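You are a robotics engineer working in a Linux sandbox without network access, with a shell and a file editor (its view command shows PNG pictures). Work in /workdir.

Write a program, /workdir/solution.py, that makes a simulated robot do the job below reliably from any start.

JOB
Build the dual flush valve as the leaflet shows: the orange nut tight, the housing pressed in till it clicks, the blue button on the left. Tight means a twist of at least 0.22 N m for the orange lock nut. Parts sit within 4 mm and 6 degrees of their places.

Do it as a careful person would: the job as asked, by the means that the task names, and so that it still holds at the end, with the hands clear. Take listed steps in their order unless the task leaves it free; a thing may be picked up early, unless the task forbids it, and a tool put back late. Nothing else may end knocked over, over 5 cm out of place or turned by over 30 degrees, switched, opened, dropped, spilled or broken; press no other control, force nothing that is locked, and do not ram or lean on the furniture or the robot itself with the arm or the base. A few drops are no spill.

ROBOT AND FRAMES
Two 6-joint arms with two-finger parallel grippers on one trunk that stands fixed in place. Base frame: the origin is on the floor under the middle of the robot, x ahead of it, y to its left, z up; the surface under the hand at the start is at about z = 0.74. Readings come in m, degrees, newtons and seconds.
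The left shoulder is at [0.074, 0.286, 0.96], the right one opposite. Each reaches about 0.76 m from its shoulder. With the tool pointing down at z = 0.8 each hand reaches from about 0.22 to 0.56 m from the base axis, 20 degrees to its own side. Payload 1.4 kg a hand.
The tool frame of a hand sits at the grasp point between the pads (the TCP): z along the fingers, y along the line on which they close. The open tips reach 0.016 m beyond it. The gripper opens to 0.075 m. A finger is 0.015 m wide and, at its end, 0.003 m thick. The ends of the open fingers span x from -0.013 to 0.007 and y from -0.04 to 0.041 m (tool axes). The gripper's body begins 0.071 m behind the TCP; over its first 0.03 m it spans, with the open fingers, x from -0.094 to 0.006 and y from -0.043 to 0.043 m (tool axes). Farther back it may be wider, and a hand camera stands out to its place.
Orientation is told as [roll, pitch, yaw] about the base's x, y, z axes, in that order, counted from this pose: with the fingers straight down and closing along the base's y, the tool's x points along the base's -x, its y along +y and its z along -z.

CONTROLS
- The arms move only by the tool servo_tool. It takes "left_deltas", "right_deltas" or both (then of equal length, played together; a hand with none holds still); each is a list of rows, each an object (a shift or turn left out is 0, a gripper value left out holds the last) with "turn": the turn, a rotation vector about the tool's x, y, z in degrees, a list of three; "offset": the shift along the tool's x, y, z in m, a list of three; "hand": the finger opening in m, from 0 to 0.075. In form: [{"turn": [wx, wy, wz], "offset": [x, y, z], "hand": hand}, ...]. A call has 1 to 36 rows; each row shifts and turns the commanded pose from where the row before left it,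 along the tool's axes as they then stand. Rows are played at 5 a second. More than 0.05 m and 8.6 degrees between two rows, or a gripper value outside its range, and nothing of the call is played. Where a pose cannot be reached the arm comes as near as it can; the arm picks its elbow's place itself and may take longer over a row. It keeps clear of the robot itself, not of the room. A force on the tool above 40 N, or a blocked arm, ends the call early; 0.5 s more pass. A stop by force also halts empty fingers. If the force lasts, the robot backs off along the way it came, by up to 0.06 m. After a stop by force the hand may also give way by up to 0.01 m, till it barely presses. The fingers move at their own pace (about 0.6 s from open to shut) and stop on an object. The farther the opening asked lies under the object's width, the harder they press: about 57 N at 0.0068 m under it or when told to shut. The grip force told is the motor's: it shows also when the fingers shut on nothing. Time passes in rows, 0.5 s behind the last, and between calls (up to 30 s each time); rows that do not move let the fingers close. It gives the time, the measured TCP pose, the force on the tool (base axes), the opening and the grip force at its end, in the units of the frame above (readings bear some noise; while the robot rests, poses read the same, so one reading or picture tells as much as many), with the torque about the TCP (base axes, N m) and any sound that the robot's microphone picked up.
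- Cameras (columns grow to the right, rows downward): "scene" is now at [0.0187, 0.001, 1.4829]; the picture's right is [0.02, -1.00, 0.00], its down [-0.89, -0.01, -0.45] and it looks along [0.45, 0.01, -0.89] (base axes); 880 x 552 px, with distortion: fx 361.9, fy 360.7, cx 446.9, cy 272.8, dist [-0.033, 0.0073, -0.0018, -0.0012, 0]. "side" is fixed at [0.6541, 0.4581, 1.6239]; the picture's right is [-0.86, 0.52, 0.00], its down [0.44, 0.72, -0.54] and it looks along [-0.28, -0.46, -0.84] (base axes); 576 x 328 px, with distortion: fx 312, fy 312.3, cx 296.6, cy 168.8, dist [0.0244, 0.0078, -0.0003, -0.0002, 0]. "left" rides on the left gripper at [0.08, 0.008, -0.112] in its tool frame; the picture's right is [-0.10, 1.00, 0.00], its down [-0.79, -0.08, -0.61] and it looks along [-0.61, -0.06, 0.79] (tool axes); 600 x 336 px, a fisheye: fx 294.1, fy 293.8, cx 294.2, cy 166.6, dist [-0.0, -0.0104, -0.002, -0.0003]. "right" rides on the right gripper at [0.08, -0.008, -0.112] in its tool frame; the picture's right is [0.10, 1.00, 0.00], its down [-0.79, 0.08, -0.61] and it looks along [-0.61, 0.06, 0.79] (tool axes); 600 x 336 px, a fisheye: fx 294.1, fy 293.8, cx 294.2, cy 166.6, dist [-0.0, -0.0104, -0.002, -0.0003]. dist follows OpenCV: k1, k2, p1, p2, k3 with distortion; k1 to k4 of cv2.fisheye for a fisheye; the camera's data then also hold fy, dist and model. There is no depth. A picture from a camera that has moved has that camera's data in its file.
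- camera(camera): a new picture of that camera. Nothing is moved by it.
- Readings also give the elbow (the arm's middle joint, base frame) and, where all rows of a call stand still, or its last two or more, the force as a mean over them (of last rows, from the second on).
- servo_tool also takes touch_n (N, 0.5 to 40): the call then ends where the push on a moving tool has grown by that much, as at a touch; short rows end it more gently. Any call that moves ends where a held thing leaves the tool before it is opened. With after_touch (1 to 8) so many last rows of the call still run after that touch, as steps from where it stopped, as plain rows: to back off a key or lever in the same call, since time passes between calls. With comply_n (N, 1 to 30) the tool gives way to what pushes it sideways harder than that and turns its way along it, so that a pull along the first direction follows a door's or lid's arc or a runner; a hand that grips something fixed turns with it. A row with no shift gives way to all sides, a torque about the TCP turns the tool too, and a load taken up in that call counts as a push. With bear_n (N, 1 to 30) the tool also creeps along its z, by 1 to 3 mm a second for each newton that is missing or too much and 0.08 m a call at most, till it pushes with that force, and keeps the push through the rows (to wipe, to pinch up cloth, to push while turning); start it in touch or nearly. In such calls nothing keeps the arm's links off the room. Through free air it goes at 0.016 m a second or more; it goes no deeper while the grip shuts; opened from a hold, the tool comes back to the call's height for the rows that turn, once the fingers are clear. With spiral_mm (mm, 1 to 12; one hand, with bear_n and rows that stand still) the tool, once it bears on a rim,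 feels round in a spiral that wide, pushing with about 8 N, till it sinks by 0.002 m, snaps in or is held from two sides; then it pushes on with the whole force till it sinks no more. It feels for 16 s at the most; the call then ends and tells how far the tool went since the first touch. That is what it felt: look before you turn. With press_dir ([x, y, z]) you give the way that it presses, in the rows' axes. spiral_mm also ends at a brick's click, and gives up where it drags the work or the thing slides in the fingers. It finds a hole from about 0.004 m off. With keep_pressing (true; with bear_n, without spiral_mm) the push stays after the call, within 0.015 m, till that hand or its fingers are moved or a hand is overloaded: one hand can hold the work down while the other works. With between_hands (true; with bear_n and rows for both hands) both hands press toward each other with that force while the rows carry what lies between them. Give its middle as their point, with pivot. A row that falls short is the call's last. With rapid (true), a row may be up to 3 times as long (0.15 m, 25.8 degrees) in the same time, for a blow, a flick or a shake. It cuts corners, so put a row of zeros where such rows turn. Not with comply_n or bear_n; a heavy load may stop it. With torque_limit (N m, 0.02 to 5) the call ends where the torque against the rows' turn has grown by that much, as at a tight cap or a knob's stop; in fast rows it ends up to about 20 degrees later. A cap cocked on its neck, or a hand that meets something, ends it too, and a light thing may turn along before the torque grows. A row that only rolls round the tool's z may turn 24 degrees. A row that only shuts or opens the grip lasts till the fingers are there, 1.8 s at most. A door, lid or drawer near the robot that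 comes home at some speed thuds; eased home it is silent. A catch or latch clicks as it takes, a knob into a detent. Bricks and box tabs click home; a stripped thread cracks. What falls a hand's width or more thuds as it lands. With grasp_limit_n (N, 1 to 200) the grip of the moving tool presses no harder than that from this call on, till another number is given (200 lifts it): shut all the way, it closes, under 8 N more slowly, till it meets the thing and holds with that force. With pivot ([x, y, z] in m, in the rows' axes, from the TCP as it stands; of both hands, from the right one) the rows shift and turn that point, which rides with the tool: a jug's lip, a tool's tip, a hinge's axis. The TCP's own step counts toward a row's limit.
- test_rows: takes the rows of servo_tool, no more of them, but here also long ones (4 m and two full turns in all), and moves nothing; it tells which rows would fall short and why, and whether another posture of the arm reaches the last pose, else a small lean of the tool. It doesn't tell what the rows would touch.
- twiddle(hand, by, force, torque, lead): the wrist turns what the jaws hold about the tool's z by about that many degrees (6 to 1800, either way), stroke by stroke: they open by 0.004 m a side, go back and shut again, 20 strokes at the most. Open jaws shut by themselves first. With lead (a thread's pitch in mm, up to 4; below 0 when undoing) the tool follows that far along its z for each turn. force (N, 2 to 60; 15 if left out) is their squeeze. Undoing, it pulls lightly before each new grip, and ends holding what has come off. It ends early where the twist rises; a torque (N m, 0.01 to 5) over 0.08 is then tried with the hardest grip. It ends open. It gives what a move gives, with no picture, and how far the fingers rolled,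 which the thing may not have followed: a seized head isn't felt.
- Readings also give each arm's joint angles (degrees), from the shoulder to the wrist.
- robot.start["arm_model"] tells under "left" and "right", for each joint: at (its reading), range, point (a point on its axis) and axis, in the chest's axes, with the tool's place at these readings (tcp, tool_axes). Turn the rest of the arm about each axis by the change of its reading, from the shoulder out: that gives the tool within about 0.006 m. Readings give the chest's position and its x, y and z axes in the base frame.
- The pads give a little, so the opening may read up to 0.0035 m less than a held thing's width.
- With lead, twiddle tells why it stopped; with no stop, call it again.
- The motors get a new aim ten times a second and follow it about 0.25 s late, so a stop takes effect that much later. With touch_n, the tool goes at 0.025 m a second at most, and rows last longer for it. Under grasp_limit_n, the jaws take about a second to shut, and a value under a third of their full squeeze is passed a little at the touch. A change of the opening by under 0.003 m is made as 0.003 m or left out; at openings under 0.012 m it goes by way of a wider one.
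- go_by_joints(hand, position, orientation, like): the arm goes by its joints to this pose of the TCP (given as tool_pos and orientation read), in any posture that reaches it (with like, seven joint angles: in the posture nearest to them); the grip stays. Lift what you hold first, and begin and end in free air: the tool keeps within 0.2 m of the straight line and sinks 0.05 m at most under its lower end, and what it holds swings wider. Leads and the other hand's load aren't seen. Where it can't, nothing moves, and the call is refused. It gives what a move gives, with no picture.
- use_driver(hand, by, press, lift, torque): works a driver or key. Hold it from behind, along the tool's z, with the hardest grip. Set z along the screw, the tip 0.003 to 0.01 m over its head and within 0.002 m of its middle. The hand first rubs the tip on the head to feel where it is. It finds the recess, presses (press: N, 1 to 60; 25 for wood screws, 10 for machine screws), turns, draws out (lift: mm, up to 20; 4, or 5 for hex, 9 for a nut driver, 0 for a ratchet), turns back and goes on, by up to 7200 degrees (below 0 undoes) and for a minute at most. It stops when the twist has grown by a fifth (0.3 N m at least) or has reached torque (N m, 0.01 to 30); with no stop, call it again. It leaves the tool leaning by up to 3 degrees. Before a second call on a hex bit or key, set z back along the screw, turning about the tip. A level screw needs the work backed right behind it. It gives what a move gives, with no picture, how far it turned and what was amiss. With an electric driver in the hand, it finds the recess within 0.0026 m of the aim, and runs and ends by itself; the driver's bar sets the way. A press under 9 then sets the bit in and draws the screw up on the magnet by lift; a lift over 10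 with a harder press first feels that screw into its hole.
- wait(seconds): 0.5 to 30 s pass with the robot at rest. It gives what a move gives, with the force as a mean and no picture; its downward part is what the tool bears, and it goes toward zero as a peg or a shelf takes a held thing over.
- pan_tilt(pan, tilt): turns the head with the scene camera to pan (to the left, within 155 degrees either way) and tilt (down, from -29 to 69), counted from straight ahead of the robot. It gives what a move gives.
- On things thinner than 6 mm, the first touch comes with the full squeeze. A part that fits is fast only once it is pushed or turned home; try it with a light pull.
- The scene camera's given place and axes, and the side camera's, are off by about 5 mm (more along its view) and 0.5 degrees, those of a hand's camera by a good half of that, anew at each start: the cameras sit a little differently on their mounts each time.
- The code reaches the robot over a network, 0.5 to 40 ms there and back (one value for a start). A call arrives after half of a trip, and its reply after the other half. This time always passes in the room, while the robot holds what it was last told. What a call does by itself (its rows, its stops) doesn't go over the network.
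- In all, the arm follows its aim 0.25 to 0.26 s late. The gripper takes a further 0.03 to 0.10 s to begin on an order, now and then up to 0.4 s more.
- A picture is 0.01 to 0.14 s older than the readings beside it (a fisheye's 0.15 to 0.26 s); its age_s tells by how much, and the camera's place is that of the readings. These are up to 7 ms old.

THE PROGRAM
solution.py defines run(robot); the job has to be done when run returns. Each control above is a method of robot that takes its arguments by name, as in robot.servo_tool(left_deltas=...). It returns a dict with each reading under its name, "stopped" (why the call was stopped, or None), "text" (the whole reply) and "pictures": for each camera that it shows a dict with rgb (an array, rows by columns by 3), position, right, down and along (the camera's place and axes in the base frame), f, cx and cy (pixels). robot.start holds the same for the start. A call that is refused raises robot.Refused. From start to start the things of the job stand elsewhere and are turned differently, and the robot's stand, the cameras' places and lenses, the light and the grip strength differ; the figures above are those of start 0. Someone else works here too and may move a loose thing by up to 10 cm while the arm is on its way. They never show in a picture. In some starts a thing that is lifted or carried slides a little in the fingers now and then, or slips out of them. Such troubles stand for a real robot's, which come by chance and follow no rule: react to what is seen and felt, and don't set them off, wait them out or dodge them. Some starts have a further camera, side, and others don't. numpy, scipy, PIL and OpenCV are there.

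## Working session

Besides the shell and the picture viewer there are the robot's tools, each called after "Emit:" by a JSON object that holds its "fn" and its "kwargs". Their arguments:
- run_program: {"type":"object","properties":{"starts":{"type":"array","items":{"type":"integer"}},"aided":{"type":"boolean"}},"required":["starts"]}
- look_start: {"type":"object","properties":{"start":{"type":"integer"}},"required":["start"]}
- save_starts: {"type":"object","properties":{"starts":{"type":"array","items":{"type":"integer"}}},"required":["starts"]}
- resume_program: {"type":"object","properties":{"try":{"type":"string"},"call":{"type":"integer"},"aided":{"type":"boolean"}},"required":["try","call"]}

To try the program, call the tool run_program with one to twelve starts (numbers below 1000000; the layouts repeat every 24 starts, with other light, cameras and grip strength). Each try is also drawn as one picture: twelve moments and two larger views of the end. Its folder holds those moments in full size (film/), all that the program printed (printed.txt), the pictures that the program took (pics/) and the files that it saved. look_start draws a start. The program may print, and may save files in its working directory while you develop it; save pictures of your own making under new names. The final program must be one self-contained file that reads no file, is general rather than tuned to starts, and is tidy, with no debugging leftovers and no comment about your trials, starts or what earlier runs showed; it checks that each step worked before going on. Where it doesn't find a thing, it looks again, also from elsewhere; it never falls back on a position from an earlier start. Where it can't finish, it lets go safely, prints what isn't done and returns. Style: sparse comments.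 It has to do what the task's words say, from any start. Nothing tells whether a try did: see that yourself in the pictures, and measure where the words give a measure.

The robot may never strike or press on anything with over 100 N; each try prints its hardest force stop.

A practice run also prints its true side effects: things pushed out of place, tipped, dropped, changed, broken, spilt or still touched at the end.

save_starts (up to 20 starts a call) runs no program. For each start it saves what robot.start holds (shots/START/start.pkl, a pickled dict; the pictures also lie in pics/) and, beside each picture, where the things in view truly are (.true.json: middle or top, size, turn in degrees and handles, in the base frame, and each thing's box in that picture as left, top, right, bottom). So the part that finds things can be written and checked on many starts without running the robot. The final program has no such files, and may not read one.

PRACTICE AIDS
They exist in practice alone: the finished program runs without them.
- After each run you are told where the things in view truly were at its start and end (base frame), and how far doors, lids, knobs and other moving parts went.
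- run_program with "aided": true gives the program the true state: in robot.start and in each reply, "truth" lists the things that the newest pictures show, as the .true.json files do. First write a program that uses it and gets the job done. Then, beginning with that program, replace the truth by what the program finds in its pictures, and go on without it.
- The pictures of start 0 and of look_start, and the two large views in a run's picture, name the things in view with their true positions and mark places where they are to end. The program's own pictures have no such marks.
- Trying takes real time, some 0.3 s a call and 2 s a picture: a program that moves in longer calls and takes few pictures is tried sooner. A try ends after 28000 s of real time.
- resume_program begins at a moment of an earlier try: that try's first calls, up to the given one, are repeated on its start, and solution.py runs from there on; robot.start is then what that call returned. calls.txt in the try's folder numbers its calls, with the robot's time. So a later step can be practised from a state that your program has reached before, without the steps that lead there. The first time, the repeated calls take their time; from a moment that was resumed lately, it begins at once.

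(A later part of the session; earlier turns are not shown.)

```bash
cd /workdir; cat dev/dry.py; cat dev/plunges.py; cat dev/rp.py
```

```text
"""Dry run of the logic with ideal kinematics and no vision."""
import os,sys; os.makedirs('/tmp/dry',exist_ok=True); os.chdir('/workdir')
exec(open('/workdir/dev/t3.py').read().split('for s in map')[0])
from fake import Fake
truths={s:truth(s) for s in map(int,sys.argv[1:])}
os.makedirs('/tmp/dry/%d'%os.getpid(),exist_ok=True); os.chdir('/tmp/dry/%d'%os.getpid())
exec(open('/workdir/dev/debug.py').read())
Eyes.shoot=lambda j,arms:[]
Scene.fit_mount=lambda *a:True
Scene.shoot=lambda *a:None
def _identify(j,pics,wanted):
    sc=j.scene; T=truths[S]; P={p.name:p for p in sc.parts}
    for t in T:
        p=P.get(NAMES.get(t['name'],t['name']))
        if p and not p.parent: p.attach(sc.board,upright((*t['centre'][:2],.74 if t['foot_top_z'][0]<.745 and t['tilt']<2 else .749),(t['yaw']+90)*DEG))
    for p,h in zip(sc.parts[6:8],HOLDERS):
        if not p.parent: p.attach(sc.board,sc.board.pose@pose((h[0]*MM,h[1]*MM,0)))
Eyes.identify=_identify
_i3=Eyes.__init__
def _i4(j,robot):
    _i3(j,robot); j.lost=set(); o=[t for t in truths[S] if 'outlet' in t['name']]; o=o[0]['centre'] if o else (.51,-.07); j.scene.state[-6:]=[o[0],o[1],0]*2
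Eyes.__init__=_i4
trust=lambda f,p:0.5
_overlay=lambda f:None
LAG*=1e-3
_drive=Fitter.drive
Fitter.drive=lambda j,p,t,f,h:_drive(j,p,t,max(f,p.bottom) if h>10 else f,h)
class F(Fake):
    def reply(s):
        r=Fake.reply(s); j=_S['job']
        for h in HANDS:
            r[h+'_grasp_force']=0
            if s.w[h]==0: r[h+'_grip_width']=_S.get('w',0.02)
            nut=j.parts[5]
            if nut.parent and nut.level<NUT_HOME+.3*MM: _S['tw']=_S.get('tw',0)+.02; r[h+'_wrist_torque']=[0,0,_S['tw']]
        hs=[p for p in j.parts if p.joins]
        if hs and isinstance(hs[0].parent,Arm):
            a=hs[0].parent; q=inverse(a.hand,s.T[a.hand]); t=a.true(q)@hs[0].local
            if t[2,3]-BOARD_Z<hs[0].bottom+.3*MM and np.linalg.norm((t-j.scene.outlet.pose)[:2,3])<.005: r['text']='heard: snap'
        return r
    def go_by_joints(s,**k): return s.reply()
_wrap(Fitter,'pick',None,lambda j,p,a,t,w:_S.update(w=w))
for S in truths:
    if os.path.exists('log.txt'): os.remove('log.txt')
    _S.update(n=0,tw=0); t0=time.time(); run(F(globals(),r.start)); print(S,'calls',_S['n'],'%.0fs'%(time.time()-t0)); os.rename('log.txt','../log%d.txt'%S)
import sys,glob,re,collections
for d in sorted(glob.glob('/workdir/runs/%s_start*'%sys.argv[1])):
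    c=collections.OrderedDict(); t={}; last=0
    for l in open(d+'/log.txt'):
        m=re.match(r'\s*(\d+)\s+(\d+)s (PLUNGE|DONE) ([a-z ]*?) *[\[0]',l)
        if m and m[3]=='PLUNGE': c[m[4]]=c.get(m[4],0)+1
    print(d[-2:],' '.join('%s %d'%(''.join(w[0] for w in k.split()) if ' ' in k else k[:2],v) for k,v in c.items()))
"""Offline replay: Run('021_start11').at(51) -> job, pictures (state after that fit)."""
exec(open('/workdir/dev/vis.py').read())
from PIL import Image
_src=open('/workdir/dev/debug.py').read(); _S={}
exec(_src[_src.index('def _state(j)'):_src.index('def _check(')])
def loadpic(f):
    x=json.load(open(f)); x['rgb']=np.array(Image.open(f[:-5]+'.png').convert('RGB')); return x
def rel(job,p):
    t=inv(job.scene.outlet.pose)@p.pose
    return np.r_[t[:3,3]/MM,t[:2,2]/DEG,yaw_of(t)/DEG].round(1)
class Run:
    start=pickle.load(open('/workdir/shots/0/start.pkl','rb'))
    def __init__(s,name):
        s.d='/workdir/runs/'+name; s.rec=pickle.load(open(s.d+'/rec.pkl','rb'))
        calls=[int(l.split()[0]) for l in open(s.d+'/calls.txt') if 'camera' in l]
        files=sorted((f for f in glob.glob(s.d+'/pics/*.json') if '/000_' not in f and 'true' not in f),key=lambda f:int(f.split('/')[-1].split('_')[0]))
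        s.files=dict(zip(calls,files)); s.fits={r[1]:r for r in s.rec if r[0]=='fit' and r[2]}
    def at(s,n):
        _,_,ps,state=s.fits[n]; job=Job(s); _restore(job,pickle.loads(pickle.dumps(state))); pics=[]
        for _,h,q,w in ps:
            k=max(c for c,f in s.files.items() if c<=n and f.endswith(h+'.json')); p=Picture(loadpic(s.files[k])); arm=job.arms[HANDS.index(h)]
            p.arm,p.width,p.mount=arm,w,arm.mount; p.camera=inv(job.scene.board.pose)@arm.pose@arm.mount; pics.append(prepare(p))
        return job,pics
    def cmds(s,a,b):
        for r in s.rec:
            if r[0]=='cmd' and a<=r[1]<=b: print(r[1],r[2][0],'aim',(r[3]/DEG).round(1),'q',(r[4]/DEG).round(1),'F',r[5],'w %.1f'%(r[7]/MM))
def show(fit,thing,pic,w=120,h=100,sc=5,dots=True):
    ts=[t for t in fit.terms if t.picture is pic and t.thing is thing]; t=ts[0]
    u,v=pic.project(apply(t.place(fit.x),t.shape.middle))
    if not dots: t=Term(pic,t.shape,lambda x:pose((0,0,-1))); ts=[t]
    return draw(ts,fit.x,sc,(u,v,w,h))[::-1,::-1]
```

```bash
cd /workdir; python dev/plunges.py 023; for d in runs/023_start*; do echo "== $d $(tail -1 $d/log.txt | cut -c1-50)"; grep -h "^The\|^Stopped" $d/printed.txt | grep -v "nut is tight\|is built" | cut -c1-90 | uniq -c | head -12; done
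```

```text
51 rs 1 ot 2 gf 1 bf 1 ca 1 on 1 ll 1 rl 1 br 1 bh 5 bb 6 gb 2
52 rs 1 ot 1 gf 1 bf 1 ca 1 on 1 ll 1 rl 1 br 1 bh 1 bb 2 gb 6
53 rs 1 ot 1 gf 1 bf 1 ca 1 on 1 ll 1 rl 1 br 1 bh 11 bb 2 gb 2
54 rs 1 ot 1 gf 1 bf 1 ca 1 on 1 ll 1 rl 1 br 1 bh 2 bb 2 gb 2
55 rs 1 ot 1 gf 1 bf 1 ca 1 on 1 ll 1 rl 1 br 1 bh 10 bb 2 gb 2
56 rs 1 ot 1 gf 1 bf 1 ca 1 on 1 ll 1 rl 1 br 1 bh 2
58 rs 1 ot 3 gf 1 bf 1 ca 1 on 1 ll 1 rl 1 br 2 bh 10 bb 3
59 rs 1 ot 1 gf 1 bf 1 ca 1 on 1 ll 1 rl 1 br 1 bh 6 bb 2 gb 2
61 rs 1 ot 1 gf 1 bf 1 ca 1 on 1 ll 1 rl 1 br 2
65 rs 1 ot 1 gf 1 bf 1 ca 1 on 1 ll 1 rl 1 br 1 bh 4 bb 2 gb 2
66 rs 1 ot 2 gf 1 bf 1 ca 1 on 1 ll 1 rl 1 br 1 bh 7 bb 2 gb 2
68 rs 1 ot 1 gf 1 bf 1 ca 1 on 1 ll 1 rl 1 br 1 bh 2 bb 2 gb 6
== runs/023_start51 1359 2403s END real 4707s cpu 263
      1 The overflow tube: it does not go home.
      1 The bridge: it is not where it was.
      1 The blue button: it does not go in.
== runs/023_start52 1022 1910s END real 3812s cpu 204
      1 The red seal: it is not where it was.
      1 The green button: it does not go in.
== runs/023_start53 1758 2816s END real 4902s cpu 212
      1 The bridge: there is no way to grip it.
      1 The bridge: it cannot be set in as it is held.
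      1 The button housing: it does not go in.
== runs/023_start54 1033 1912s END real 3751s cpu 203
      1 The red seal: the way is out of reach.
== runs/023_start55 1655 2660s END real 4915s cpu 280
      1 The button housing: it does not go in.
== runs/023_start56 1706 3801s END real 4914s cpu 271
      1 The red seal: the left arm was held up: stopped in row 11 (left hand): the held thing left
      1 The blue button: it is not where it was.
      6 The blue button: it was not found.
== runs/023_start58 1750 3589s END real 5769s cpu 377
      2 The overflow tube: it does not go home.
      1 The orange nut: it is not where it was.
      1 The bridge: its guides are not in place.
      1 The button housing: it does not go in.
      1 The green button: it cannot be set in as it is held.
      1 The green button: it is not where it was.
      7 The green button: there is no way to grip it.
      1 Stopped: the green button could not be finished. Not done: green button.
== runs/023_start59 1369 2277s END real 4388s cpu 205
      1 The left leg: it is not in its place.
      1 The bridge: it cannot be set in as it is held.
== runs/023_start61 1187 2736s END real 4467s cpu 609
      1 The right leg: there is no way to grip it.
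      1 The bridge: its guides are not in place.
      1 The button housing: the right arm was held up: stopped in row 9 (right hand): the held thi
      2 The button housing: the fingers missed it.
      1 The button housing: it is not where it was.
      2 The button housing: there is no way to grip it.
      2 The button housing: the fingers missed it.
      1 The button housing: the way is out of reach.
      1 Stopped: the button housing could not be finished. Not done: button housing, blue button, 
== runs/023_start65  985 1861s END real 3584s cpu 234
      1 The overflow tube: it cannot be set in as it is held.
== runs/023_start66 1433 2497s END real 4615s cpu 244
      1 The red seal: it is not where it was.
      1 The overflow tube: it does not go home.
      1 The button housing: the left arm was held up: no room.
      1 The blue button: it cannot be set in as it is held.
== runs/023_start68 1117 2070s END real 3978s cpu 202
      1 The red seal: the way is out of reach.
      1 The red seal: the right arm was held up: stopped in row 7 (right hand): the held thing lef
      1 The green button: it does not go in.
```

```bash
cd /workdir; cat dev/t3.py | head -40; cat dev/fake.py; cat dev/t5.py; sed -n 20,138p src/a_geom.py
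```

```text
exec(open('/workdir/dev/vis.py').read())
from tools_truth import truth
NAMES={'red valve seal':'red seal','green valve float':'green float','blue valve float':'blue float','float cage':'cage','orange lock nut':'orange nut','valve bridge':'bridge','blue push button':'blue button','green push button':'green button'}
class R: pass
r=R(); r.start=pickle.load(open('shots/0/start.pkl','rb'))
def desc(plan): 
    if plan is None: return 'NONE'
    arm,tool,w=plan; return f"{arm.hand[0]} t{np.arccos(-tool[2,2])/DEG*np.sign(-tool[2,0]+1e-9):.0f}"
for s in map(int,sys.argv[1:]):
    T=truth(s); job=Job(r); sc=job.scene; sc.blind=False; o=[t for t in T if 'outlet' in t['name']]; o=o[0]['centre'] if o else (.51,-.07)
    sc.state[-6:]=[o[0],o[1],0]*2; P={p.name:p for p in sc.parts}
    for t in T:
        p=P.get(NAMES.get(t['name'],t['name']))
        if p: p.attach(sc.board,upright((*t['centre'][:2],.74 if t['foot_top_z'][0]<.745 and t['tilt']<2 else .749),(t['yaw']+90)*DEG))
    for p,h in zip(sc.parts[6:8],HOLDERS): p.attach(sc.board,sc.board.pose@pose((h[0]*MM,h[1]*MM,0)))
    sc.parts=[p for p in sc.parts if p.parent]; out=[]; t0=time.time()
    for p in sc.parts:
        plan=plan_setting(sc,p); d=desc(plan)
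        if not plan:
            plan=plan_setting(sc,p,1.0); d+='>'+desc(plan)
        if not plan:
            t1=time.time(); b=list(berths(sc,p)); plan=plan_grasp(sc,p,b,HOVER,1.0,TILTS+ODD_TILTS); d+='>%d berths %.0fs '%(len(b),time.time()-t1)+desc(plan)
        out.append(f"{p.name[:5]}:"+d)
        p.attach(sc.outlet,sc.outlet.pose@p.seat)
        if 'nut' in p.name:
            a,t,f,l=job.sweep(p); out.append('sweep %s %.0f %.0f..%.0f'%(a.hand[0],t/DEG,f/DEG,l/DEG))
    print(s,o[:2],' | '.join(out),round(time.time()-t0),flush=True)
"""Kinematic stand-in for dry runs."""
import pickle,numpy as np
class Fake:
    class Refused(Exception): pass
    def __init__(s,g,start):
        s.g=g; s.start=start; s.T={h:g['pose_read'](start,h) for h in g['HANDS']}; s.w={h:.075 for h in s.T}; s.n=0
        s.M={h:g['inv'](s.T[h])@g['Picture'](start['pictures'][h]).told for h in s.T}
    def reply(s):
        r={'stopped':None,'text':''}
        for h,T in s.T.items():
            r[h+'_tool_pos']=T[:3,3]; r[h+'_orientation']=s.g['Rotation'].from_matrix(T[:3,:3]@s.g['DOWN']).as_euler('xyz',degrees=True)
            r[h+'_grip_width']=s.w[h]; r[h+'_contact_force']=r[h+'_wrist_torque']=[0,0,0]
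        return r
    def servo_tool(s,**k):
        s.n+=1
        for h in s.T:
            for r in k.get(h+'_deltas',[]):
                assert np.linalg.norm(r.get('offset',0))<.05 and np.linalg.norm(r.get('turn',0))<8.6
                s.T[h]=s.T[h]@s.g['pose'](r.get('offset',(0,0,0)),s.g['rot'](np.radians(r.get('turn',(0,0,0))))); s.w[h]=r.get('hand',s.w[h])
        return s.reply()
    def camera(s,camera):
        c=s.T[camera]@s.M[camera]
        return {'pictures':{camera:{**s.start['pictures'][camera],'position':c[:3,3],'right':c[:3,0],'down':c[:3,1],'along':c[:3,2]}}}
"""Identify from the first survey of recorded runs, then plan every part."""
exec(open('/workdir/dev/rp.py').read())
def desc(plan): 
    if plan is None: return 'NONE'
    arm,tool,w=plan; return f"{arm.hand[0]} t{np.arccos(-tool[2,2])/DEG:.0f}"
for name in sys.argv[1:]:
    R=Run(name); L=open(R.d+'/log.txt').read().split('\n')
    end=int([l for l in L if 'search' in l][0].split()[0])
    ns=[n for n in R.fits if n<=end]; pics=[]
    for n in ns: job,p=R.at(n); pics+=[mask_board(x) for x in p]
    sc=job.scene; t0=time.time(); job.identify(pics,None); print(name,len(pics),'%.0fs'%(time.time()-t0))
    for p in sc.parts:
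        if not p.parent: print('  ',p.name,'NOT FOUND'); continue
        s=refine(p,p.local,pics,job.known(p))[0]
        plan=plan_setting(sc,p); d=desc(plan)
        if not plan:
            plan=plan_setting(sc,p,1.0); d+='>'+desc(plan)
        if not plan:
            t1=time.time(); b=list(berths(sc,p)); plan=plan_grasp(sc,p,b,HOVER,1.0,TILTS+ODD_TILTS); d+='>%d berths %.0fs '%(len(b),time.time()-t1)+desc(plan)
        if s<0.4 or 'NONE' in d or 'hous' in p.name or lean_of(p.pose)>.01: print('  ',p.name,'%.2f'%s,rel(job,p),d,flush=True)
        p.attach(sc.outlet,sc.outlet.pose@p.seat)
DOWN = np.diag([-1.0, 1.0, -1.0])
TABLE_Z, BOARD_Z = 0.740, 0.749


class Trouble(Exception):
    """A step that did not work out."""


class Misfit(Trouble):
    """A part that has to be gripped anew."""


# ---------------------------------------------------------------- poses

def unit(v):
    return v / np.maximum(np.linalg.norm(v, axis=-1, keepdims=True), 1e-12)


def rot(v):
    return cv2.Rodrigues(np.array(v, float))[0]


def rotvec(r):
    return Rotation.from_matrix(r).as_rotvec()


def pose(p=(0, 0, 0), r=None):
    t = np.eye(4)
    t[:3, 3] = p
    if r is not None:
        t[:3, :3] = r
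    return t


def upright(p, yaw=0.0):
    return pose(p, rot(UP * yaw))


def raised(t, height):
    return pose(UP * height) @ t


def apply(t, points):
    return np.asarray(points) @ t[:3, :3].T + t[:3, 3]


def nudge(t, d):
    """The pose t shifted by d[:3] and turned about its origin by d[3:], in the parent's axes."""
    return pose(t[:3, 3] + d[:3], rot(d[3:]) @ t[:3, :3])


def gap(a, b):
    """The nudge that takes b to a."""
    return np.r_[a[:3, 3] - b[:3, 3], rotvec(a[:3, :3] @ b[:3, :3].T)]


def yaw_of(t):
    return np.arctan2(t[1, 0] - t[0, 1], t[0, 0] + t[1, 1])


def lean_of(t):
    return np.arccos(np.clip(t[2, 2], -1, 1))


def wrap(angle, period=2 * np.pi):
    return (angle + period / 2) % period - period / 2


def heading(azimuth):
    return np.array([np.cos(azimuth), np.sin(azimuth), 0.0])


def attitude(azimuth, tilt):
    """Tool axes for fingers that point down, leaning by tilt toward azimuth."""
    return rot(UP * azimuth) @ rot((0, -tilt, 0)) @ DOWN


# ---------------------------------------------------------------- arm

def linkage(hand, q):
    """The tool's pose, and a point on each joint's axis with its direction."""
    s = SIDE[hand]
    steps = ((0.06, 0.3 * s, 0.96), (0.02, 0, 0), (0, 0, 0.264), (-0.06, 0, 0.245), (0, 0, 0.074), (0, 0, 0))
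    axes = np.array([[0, 0, -s], [0, 1, 0], [0, 1, 0], [0, 1, 0], [-s, 0, 0], [0, 1, 0]], float)
    p, r, points, dirs = np.zeros(3), np.eye(3), [], []
    for step, axis, angle in zip(steps, axes, q):
        p = p + r @ step
        points.append(p)
        dirs.append(r @ axis)
        r = r @ rot(axis * angle)
    t = pose(p + r @ (0.044, -0.1663 * s, 0), r @ np.array([[1, 0, 0], [0, 0, -s], [0, s, 0]]))
    return t, np.array(points), np.array(dirs)


def forward(hand, q):
    return linkage(hand, q)[0]


def inverse(hand, t):
    s, upper, fore = SIDE[hand], 0.264, np.hypot(0.06, 0.245)
    x, z = t[:3, 0], t[:3, 2]
    wrist = t[:3, 3] - 0.044 * x - 0.1663 * z - (0.06, 0.3 * s, 0.96)
    azimuth = np.arctan2(wrist[1], wrist[0])
    out, across = heading(azimuth), heading(azimuth + np.pi / 2)
    link = unit(z - across * (z @ across))
    knuckle = wrist - 0.074 * link
    radius, height = knuckle @ out - 0.02, knuckle[2]
    c = (radius ** 2 + height ** 2 - upper ** 2 - fore ** 2) / (2 * upper * fore)
    if abs(c) > 1:
        return None
    bend = np.arccos(c)
    q2 = np.arctan2(radius, height) - np.arctan2(fore * np.sin(bend), upper + fore * c)
    q3 = bend + np.arctan2(0.06, 0.245)
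    q4 = np.arctan2(link @ out, link[2]) % (2 * np.pi) - q2 - q3
    u = out * link[2] - UP * (link @ out)
    return np.array([-s * azimuth, q2, q3, q4, np.arctan2(z @ link, -s * (z @ across)),
                     s * np.arctan2(t[:3, 1] @ u, x @ u)])
```

```bash
cd /workdir; cat src/b_vision.py
```

```text
# ---------------------------------------------------------------- edge models

BRIGHT = np.ones(3) / np.sqrt(3)
ANY = np.zeros(3)


def ticks(a, b):
    return np.linspace(a, b, int(np.clip((b - a) / 8 + 2, 2, 16)))


def outside(beyond):
    return np.linalg.norm(np.maximum(beyond, 0), axis=1) + np.minimum(beyond.max(1), 0)


class Shape:
    """Solids that hide things and edges to look for; given in mm, kept in m.

    An edge's hint is the change of colour met on crossing it outward. The skin is a set of points
    on the outside, the core one inside the material.
    """

    def __init__(self):
        self.tubes, self.hulls, self.walls, self.edges, self.fillets = [], [], [], [], []
        self.skin = self.core = np.zeros((0, 3))

    def circle(self, radius, z, at=(0, 0), hint=ANY):
        a = np.linspace(0, 2 * np.pi, int(np.clip(4 * radius, 20, 64)), endpoint=False)
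        out = np.c_[np.cos(a), np.sin(a), 0 * a]
        self._add(out * radius + (*at, z), np.cross(UP, out), out, hint)
        return self

    def line(self, a, b, out=UP, hint=ANY, step=2.5):
        a, b = np.array(a, float), np.array(b, float)
        n = max(2, int(np.linalg.norm(b - a) / step))
        self._add(a + (b - a) * ((np.arange(n) + 0.5) / n)[:, None], unit(b - a), np.array(out, float), hint)
        return self

    def rect(self, half_x, half_y, z, at=(0, 0), hint=ANY, step=2.5, trim=1.0):
        for s in (-1, 1):
            x, y = at[0] + s * half_x, at[1] + s * half_y
            self.line((x, at[1] - half_y + trim, z), (x, at[1] + half_y - trim, z), (s, 0, 0), hint, step)
            self.line((at[0] - half_x + trim, y, z), (at[0] + half_x - trim, y, z), (0, s, 0), hint, step)
        return self

    def wall(self, radius, z0, z1, at=(0, 0), hint=ANY):
        n = int(np.clip((z1 - z0) / 1.5, 2, 30))
        z = z0 + (z1 - z0) * (np.arange(n) + 0.5) / n
        self.walls.append((np.array(at) * MM, radius * MM, z * MM, hint))
        return self

    def tube(self, outer, z0, z1, bore=0.0, at=(0, 0)):
        self.tubes.append(np.array([*at, bore, outer, z0, z1]) * MM)
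        self._cover([(*at, z) + outer * heading(a) for z in ticks(z0, z1) for a in np.arange(16) * np.pi / 8])
        return self

    def rounded(self, half_x, half_y, z0, z1, radius):
        """The outline of a box with rounded edges."""
        half = np.array([half_x, half_y, (z1 - z0) / 2]) - radius
        for turn, signs in product(range(3), product((-1, 1), repeat=2)):
            along, *faces = np.roll(np.eye(3), turn, 0) * np.r_[1, signs][:, None]
            for share in np.linspace(-1, 1, int(half @ along / 0.9) + 1):
                point = half * (share * along + sum(faces)) + UP * (z0 + z1) / 2
                self.fillets.append(np.r_[point * MM, along, faces[0], faces[1], radius * MM])
        return self

    def box(self, half_x, half_y, z0, z1, at=(0, 0)):
        self._cover([(at[0] + x, at[1] + y, z)
                     for x in ticks(-half_x, half_x) for y in ticks(-half_y, half_y) for z in (z0, z1)])
        return self.hull([(1, 0, 0, at[0] + half_x), (-1, 0, 0, half_x - at[0]), (0, 1, 0, at[1] + half_y),
                          (0, -1, 0, half_y - at[1]), (0, 0, 1, z1), (0, 0, -1, -z0)])

    def hull(self, planes):
        """A solid in which a x + b y + c z <= d for each plane (a, b, c, d)."""
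        planes = np.array(planes, float)
        self.hulls.append(planes / np.linalg.norm(planes[:, :3], axis=1, keepdims=True) * (1, 1, 1, MM))
        return self

    def filled(self, xs, ys, zs):
        self.core = np.vstack([self.core, np.array(list(product(xs, ys, zs))) * MM])
        return self

    def filled_ring(self, radius, *zs):
        for a in np.arange(12) * np.pi / 6:
            self.filled([radius * np.cos(a)], [radius * np.sin(a)], zs)
        return self

    def _cover(self, points):
        self.skin = np.vstack([self.skin, np.array(points) * MM])
        self.middle = (self.skin.min(0) + self.skin.max(0)) / 2
        self.radius = np.linalg.norm(self.skin - self.middle, axis=1).max()

    def _add(self, points, along, out, hint):
        self.edges.append(np.hstack([points * MM] + [np.broadcast_to(v, points.shape) for v in (along, out, hint)]))

    def outline(self, eye):
        """Rows of point, tangent, outward direction and hint, as seen from eye."""
        rows = list(self.edges)
        for at, radius, z, hint in self.walls:
            to_eye = eye[:2] - at
            turn = np.arccos(min(1.0, radius / max(np.linalg.norm(to_eye), 1e-9)))
            for s in (-1, 1):
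                out = heading(np.arctan2(to_eye[1], to_eye[0]) + s * turn)
                row = np.tile(np.r_[at + radius * out[:2], 0, UP, out, hint], (len(z), 1))
                row[:, 2] = z
                rows.append(row)
        if self.fillets:
            points, along, first, second, radius = np.hsplit(np.array(self.fillets), (3, 6, 9, 12))
            out = unit(np.cross(along, points - eye))
            out *= np.sign((out * first).sum(1, keepdims=True))
            rows.append(np.hstack([points + radius * out, along, out, 0 * out])[(out * second).sum(1) > 0])
        return np.vstack(rows)

    def hides(self, eye, points, grow):
        """Which points lie behind this shape's solids, these grown by so much."""
        ray = points - eye
        ray = np.where(np.abs(ray) < 1e-9, 1e-9, ray)
        hidden = np.zeros(len(points), bool)
        for planes in self.hulls:
            rate = ray @ planes[:, :3].T + 1e-12
            t = (planes[:, 3] + grow - planes[:, :3] @ eye) / rate
            hidden |= np.where(rate < 0, t, 0).max(1, initial=0) < np.where(rate > 0, t, 1).min(1, initial=1)
        for x, y, bore, outer, z0, z1 in self.tubes:
            a, b = (z0 - grow - eye[2]) / ray[:, 2], (z1 + grow - eye[2]) / ray[:, 2]
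            t0, t1 = np.maximum(np.minimum(a, b), 0), np.minimum(np.maximum(a, b), 1)
            start, flat = eye[:2] - (x, y), ray[:, :2]
            nearest = np.clip(-(flat @ start) / (flat ** 2).sum(1), t0, np.maximum(t0, t1))
            r = [np.linalg.norm(start + flat * t[:, None], axis=1) for t in (nearest, t0, t1)]
            hidden |= (t0 < t1) & (r[0] < outer + grow) & (np.maximum(r[1], r[2]) > bore - grow)
        return hidden

    def distance(self, points):
        """About how far each point lies outside the solids."""
        nearest = np.full(len(points), np.inf)
        for planes in self.hulls:
            beyond = points @ planes[:, :3].T - planes[:, 3]
            nearest = np.minimum(nearest, outside(beyond))
        for x, y, bore, outer, z0, z1 in self.tubes:
            r, z = np.hypot(points[:, 0] - x, points[:, 1] - y), points[:, 2]
            nearest = np.minimum(nearest, outside(np.c_[r - outer, (bore or -1) - r, z0 - z, z - z1]))
        return nearest


class Picture:
    def __init__(self, data):
        self.data = data
        self.rgb = cv2.GaussianBlur(np.asarray(data["rgb"], np.float32), (0, 0), 0.5)
        self.focal = np.array([data["f"], data.get("fy", data["f"])])
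        self.centre = np.array([data["cx"], data["cy"]])
        self.dist = np.array(data.get("dist", np.zeros(5)), float)
        self.fisheye = data.get("model") == "fisheye"
        u, _, vt = np.linalg.svd(np.array([data["right"], data["down"], data["along"]], float).T)
        self.told = pose(data["position"], u @ vt)
        self.arm = self.width = self.mount = self.camera = self.clear = self.inner = self.edges = self.tints = None
        self.free = np.zeros(self.rgb.shape[:2], np.uint8)
        self.free[3:-3, 3:-3] = 1
        if self.fisheye:
            v, u = np.indices(self.free.shape)
            self.free[np.hypot(u - self.centre[0], v - self.centre[1]) > 0.99 * data["f"]] = 0

    def project(self, points):
        k = self.dist
        r = np.maximum(np.hypot(points[..., 0], points[..., 1]), 1e-9)
        if self.fisheye:
            a = np.arctan2(r, points[..., 2])
            b = np.minimum(a * a, 2.5)
            flat = points[..., :2] * (a * (1 + b * (k[0] + b * (k[1] + b * (k[2] + b * k[3])))) / r)[..., None]
        else:
            x, y = (points[..., i] / np.maximum(points[..., 2], 1e-3) for i in (0, 1))
            b = np.minimum(x * x + y * y, 3.0)
            g = 1 + b * (k[0] + b * (k[1] + b * k[4]))
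            flat = np.stack([x * g + 2 * k[2] * x * y + k[3] * (b + 2 * x * x),
                             y * g + 2 * k[3] * x * y + k[2] * (b + 2 * y * y)], -1)
        return flat * self.focal + self.centre

    def rays(self, pixels):
        pixels = np.asarray(pixels, float).reshape(-1, 1, 2)
        k = np.array([[self.focal[0], 0, self.centre[0]], [0, self.focal[1], self.centre[1]], [0, 0, 1]])
        flat = (cv2.fisheye if self.fisheye else cv2).undistortPoints(pixels, k, self.dist).reshape(-1, 2)
        return unit(np.c_[flat, np.ones(len(flat))])

    def shows(self, pixels, mask=None):
        mask = self.free if mask is None else mask
        u = np.clip(np.rint(pixels[..., 0]), 0, mask.shape[1] - 1).astype(int)
        v = np.clip(np.rint(pixels[..., 1]), 0, mask.shape[0] - 1).astype(int)
        return mask[v, u] > 0

    def colours(self, pixels):
        flat = pixels.reshape(-1, 2).astype(np.float32)
        grid = np.resize(flat, (len(flat) // 256 + 1, 256, 2))
        values = cv2.remap(self.rgb, grid[..., 0], grid[..., 1], cv2.INTER_CUBIC, borderMode=cv2.BORDER_REPLICATE)
        return values.reshape(-1, 3)[:len(flat)].reshape(*pixels.shape[:-1], 3)


class Term:
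    """A shape in a picture; place(x) is its pose in the camera's frame for the unknowns x."""

    def __init__(self, picture, shape, place, screens=(), mask=None, weight=1.0, thing=None):
        self.picture, self.shape, self.place = picture, shape, place
        self.screens, self.mask, self.weight, self.thing = screens, mask, weight, thing

    def in_view(self, points, x):
        """The pixels of these points of the shape, and which of them nothing else hides."""
        points = apply(self.place(x), points)
        pixels = self.picture.project(points)
        keep = self.picture.shows(pixels, self.mask) & (points[:, 2] > 0.01)
        for shape, place, grow in self.screens:
            back = inv(place(x))
            keep[keep] = ~shape.hides(back[:3, 3], apply(back, points[keep]), grow)
        return pixels, keep

    def sample(self, x):
        t = self.place(x)
        eye = inv(t)[:3, 3]
        rows = self.shape.outline(eye)
        rows = rows[~self.shape.hides(eye, rows[:, :3], -0.25 * MM)]
        pixels, keep = self.in_view(rows[:, :3], x)
        rows, pixels = rows[keep], pixels[keep]
        along, out = (self.picture.project(apply(t, rows[:, :3] + 1e-4 * rows[:, i:i + 3])) - pixels for i in (3, 6))
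        normal = unit(along)[:, ::-1] * (1, -1)
        normal *= np.where((normal * out).sum(1) < 0, -1, 1)[:, None]
        self.points, self.hints, self.pixels, self.normal = rows[:, :3], rows[:, 9:], pixels, normal
        return len(rows)

    def slopes(self, x, basis):
        """How far each sample moves along its normal for each column of basis, in pixels."""
        moved = np.array([apply(self.place(x + 0.01 * b), self.points) for b in basis.T])
        return ((self.picture.project(moved) - self.pixels) * self.normal).sum(2).T / 0.01

    def peaks(self, reach):
        """For each half pixel along the normals: where the best edge near it lies, and its strength."""
        s = np.arange(-2 * reach - 2, 2 * reach + 3) / 2
        line = self.pixels[:, None] + self.normal[:, None] * s[:, None]
        along = (self.normal[:, ::-1] * (1, -1))[:, None]
        colour = sum(self.picture.colours(line + along * k) for k in (-1.2, 0, 1.2)) / 3
        slope = colour[:, 2:] - colour[:, :-2]
        size = np.where(self.hints.any(1)[:, None], np.einsum("nsc,nc->ns", slope, self.hints),
                        np.linalg.norm(slope, axis=2))
        before, here, after = size[:, :-2], size[:, 1:-1], size[:, 2:]
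        floor = 3.0 + 0.03 * colour[:, 2:-2].mean(2)
        peak = (here >= before) & (here > after) & (here > floor) & self.picture.shows(line[:, 2:-2], self.mask)
        spot = s[2:-2] + 0.25 * np.clip((before - after) / np.minimum(before - 2 * here + after, -1e-6), -1, 1)
        strength = np.where(peak, (here - floor) / (np.maximum(here, floor) + floor), 0)
        return spot, strength


def nearest_edges(spot, strength, width):
    """Tables over the half pixels: the edge that draws most there, and how strongly."""
    grid = (np.arange(spot.shape[1]) - spot.shape[1] // 2) / 2
    order = np.argsort(-strength, axis=1)[:, :10]
    spot, strength = np.take_along_axis(spot, order, 1), np.take_along_axis(strength, order, 1)
    draw = strength[:, None] / (1 + ((spot[:, None] - grid[:, None]) / width) ** 2)
    best = draw.argmax(2)
    return np.take_along_axis(spot, best, 1), np.take_along_axis(strength, best, 1)


class Fit:
    """Finds the unknowns that lay the terms' edges on those of their pictures.

    The prior has mean 0 and the covariance spread @ spread.T; a vector means its diagonal.
    """

    NOISE = 1.2

    def __init__(self, terms, spread, tries=150, start=None):
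        self.terms = terms
        self.basis = np.diag(spread)[:, np.asarray(spread) > 0] if np.ndim(spread) == 1 else spread
        self.z = np.zeros(self.basis.shape[1]) if start is None else np.linalg.lstsq(self.basis, start, None)[0]
        self.info = np.eye(len(self.z))
        self.support = self.score = 0.0
        self.counts, self.supports = [0] * len(terms), [0.0] * len(terms)
        if tries:
            self._round(None, (4.0, 2.0, 1.0), tries)
        for reach, widths in ((5, (1.5, 1.0)), (3, (0.8,)), (3, (0.7,))):
            self._round(reach, widths, 1)
        self.x = self.basis @ self.z
        self.cov = self.basis @ inv(self.info) @ self.basis.T

    def count(self, *things, picture=None, weights=1):
        chosen = [term.thing in things and picture in (None, term.picture) for term in self.terms]
        return (np.array(self.counts) * weights)[chosen].sum()

    def backing(self, *things, picture=None):
        """How well the pictures show these things' edges where they were laid, from 0 to 1."""
        return self.count(*things, picture=picture, weights=self.supports) / max(self.count(*things, picture=picture), 1)

    def _round(self, reach, widths, tries):
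        x = self.basis @ self.z
        self.counts = [term.sample(x) for term in self.terms]
        live = [term for term, n in zip(self.terms, self.counts) if n]
        if not live:
            return
        slopes = np.vstack([term.slopes(x, self.basis) for term in live])
        weight = np.concatenate([np.full(len(term.pixels), term.weight) for term in live]) / self.NOISE ** 2
        if reach is None:
            reach = int(np.clip(2.5 * np.percentile(np.linalg.norm(slopes, axis=1), 85) + 3, 4, 45))
        spot, strength = (np.vstack(part) for part in zip(*(term.peaks(reach) for term in live)))
        steps = np.random.default_rng(0).normal(size=(tries, len(self.z))) * np.linspace(0, 1.3, tries)[:, None]
        rows = np.arange(len(slopes))
        for width in widths:
            where, power = nearest_edges(spot, strength, width)
            for turn in range(6):
                shift = steps @ slopes.T
                index = np.clip(np.rint(2 * shift).astype(int) + 2 * reach, 0, 4 * reach)
                miss = where[rows, index] - shift
                near = 1 / (1 + (miss / width) ** 2)
                draw = power[rows, index] * near
                if turn == 5:
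                    break
                w = draw * near * weight
                info = (slopes.T * w[:, None]) @ slopes + np.eye(len(self.z))
                pull = (w * miss) @ slopes - steps - self.z
                steps = steps + np.linalg.solve(info, pull[..., None])[..., 0]
            gain = draw @ weight * max(width, 1.0) ** 2 - ((steps + self.z) ** 2).sum(1)
            order = np.argsort(-gain)
            steps = steps[order[:max(1, len(steps) // 2)]]
        best = order[0]
        self.z, self.info, self.score = self.z + steps[0], info[best], gain[best]
        self.support = draw[best].mean()
        self.miss, self.draw = miss[best], draw[best]
        self.supports = [d.mean() if len(d) else 0.0 for d in np.split(draw[best], np.cumsum(self.counts)[:-1])]
```

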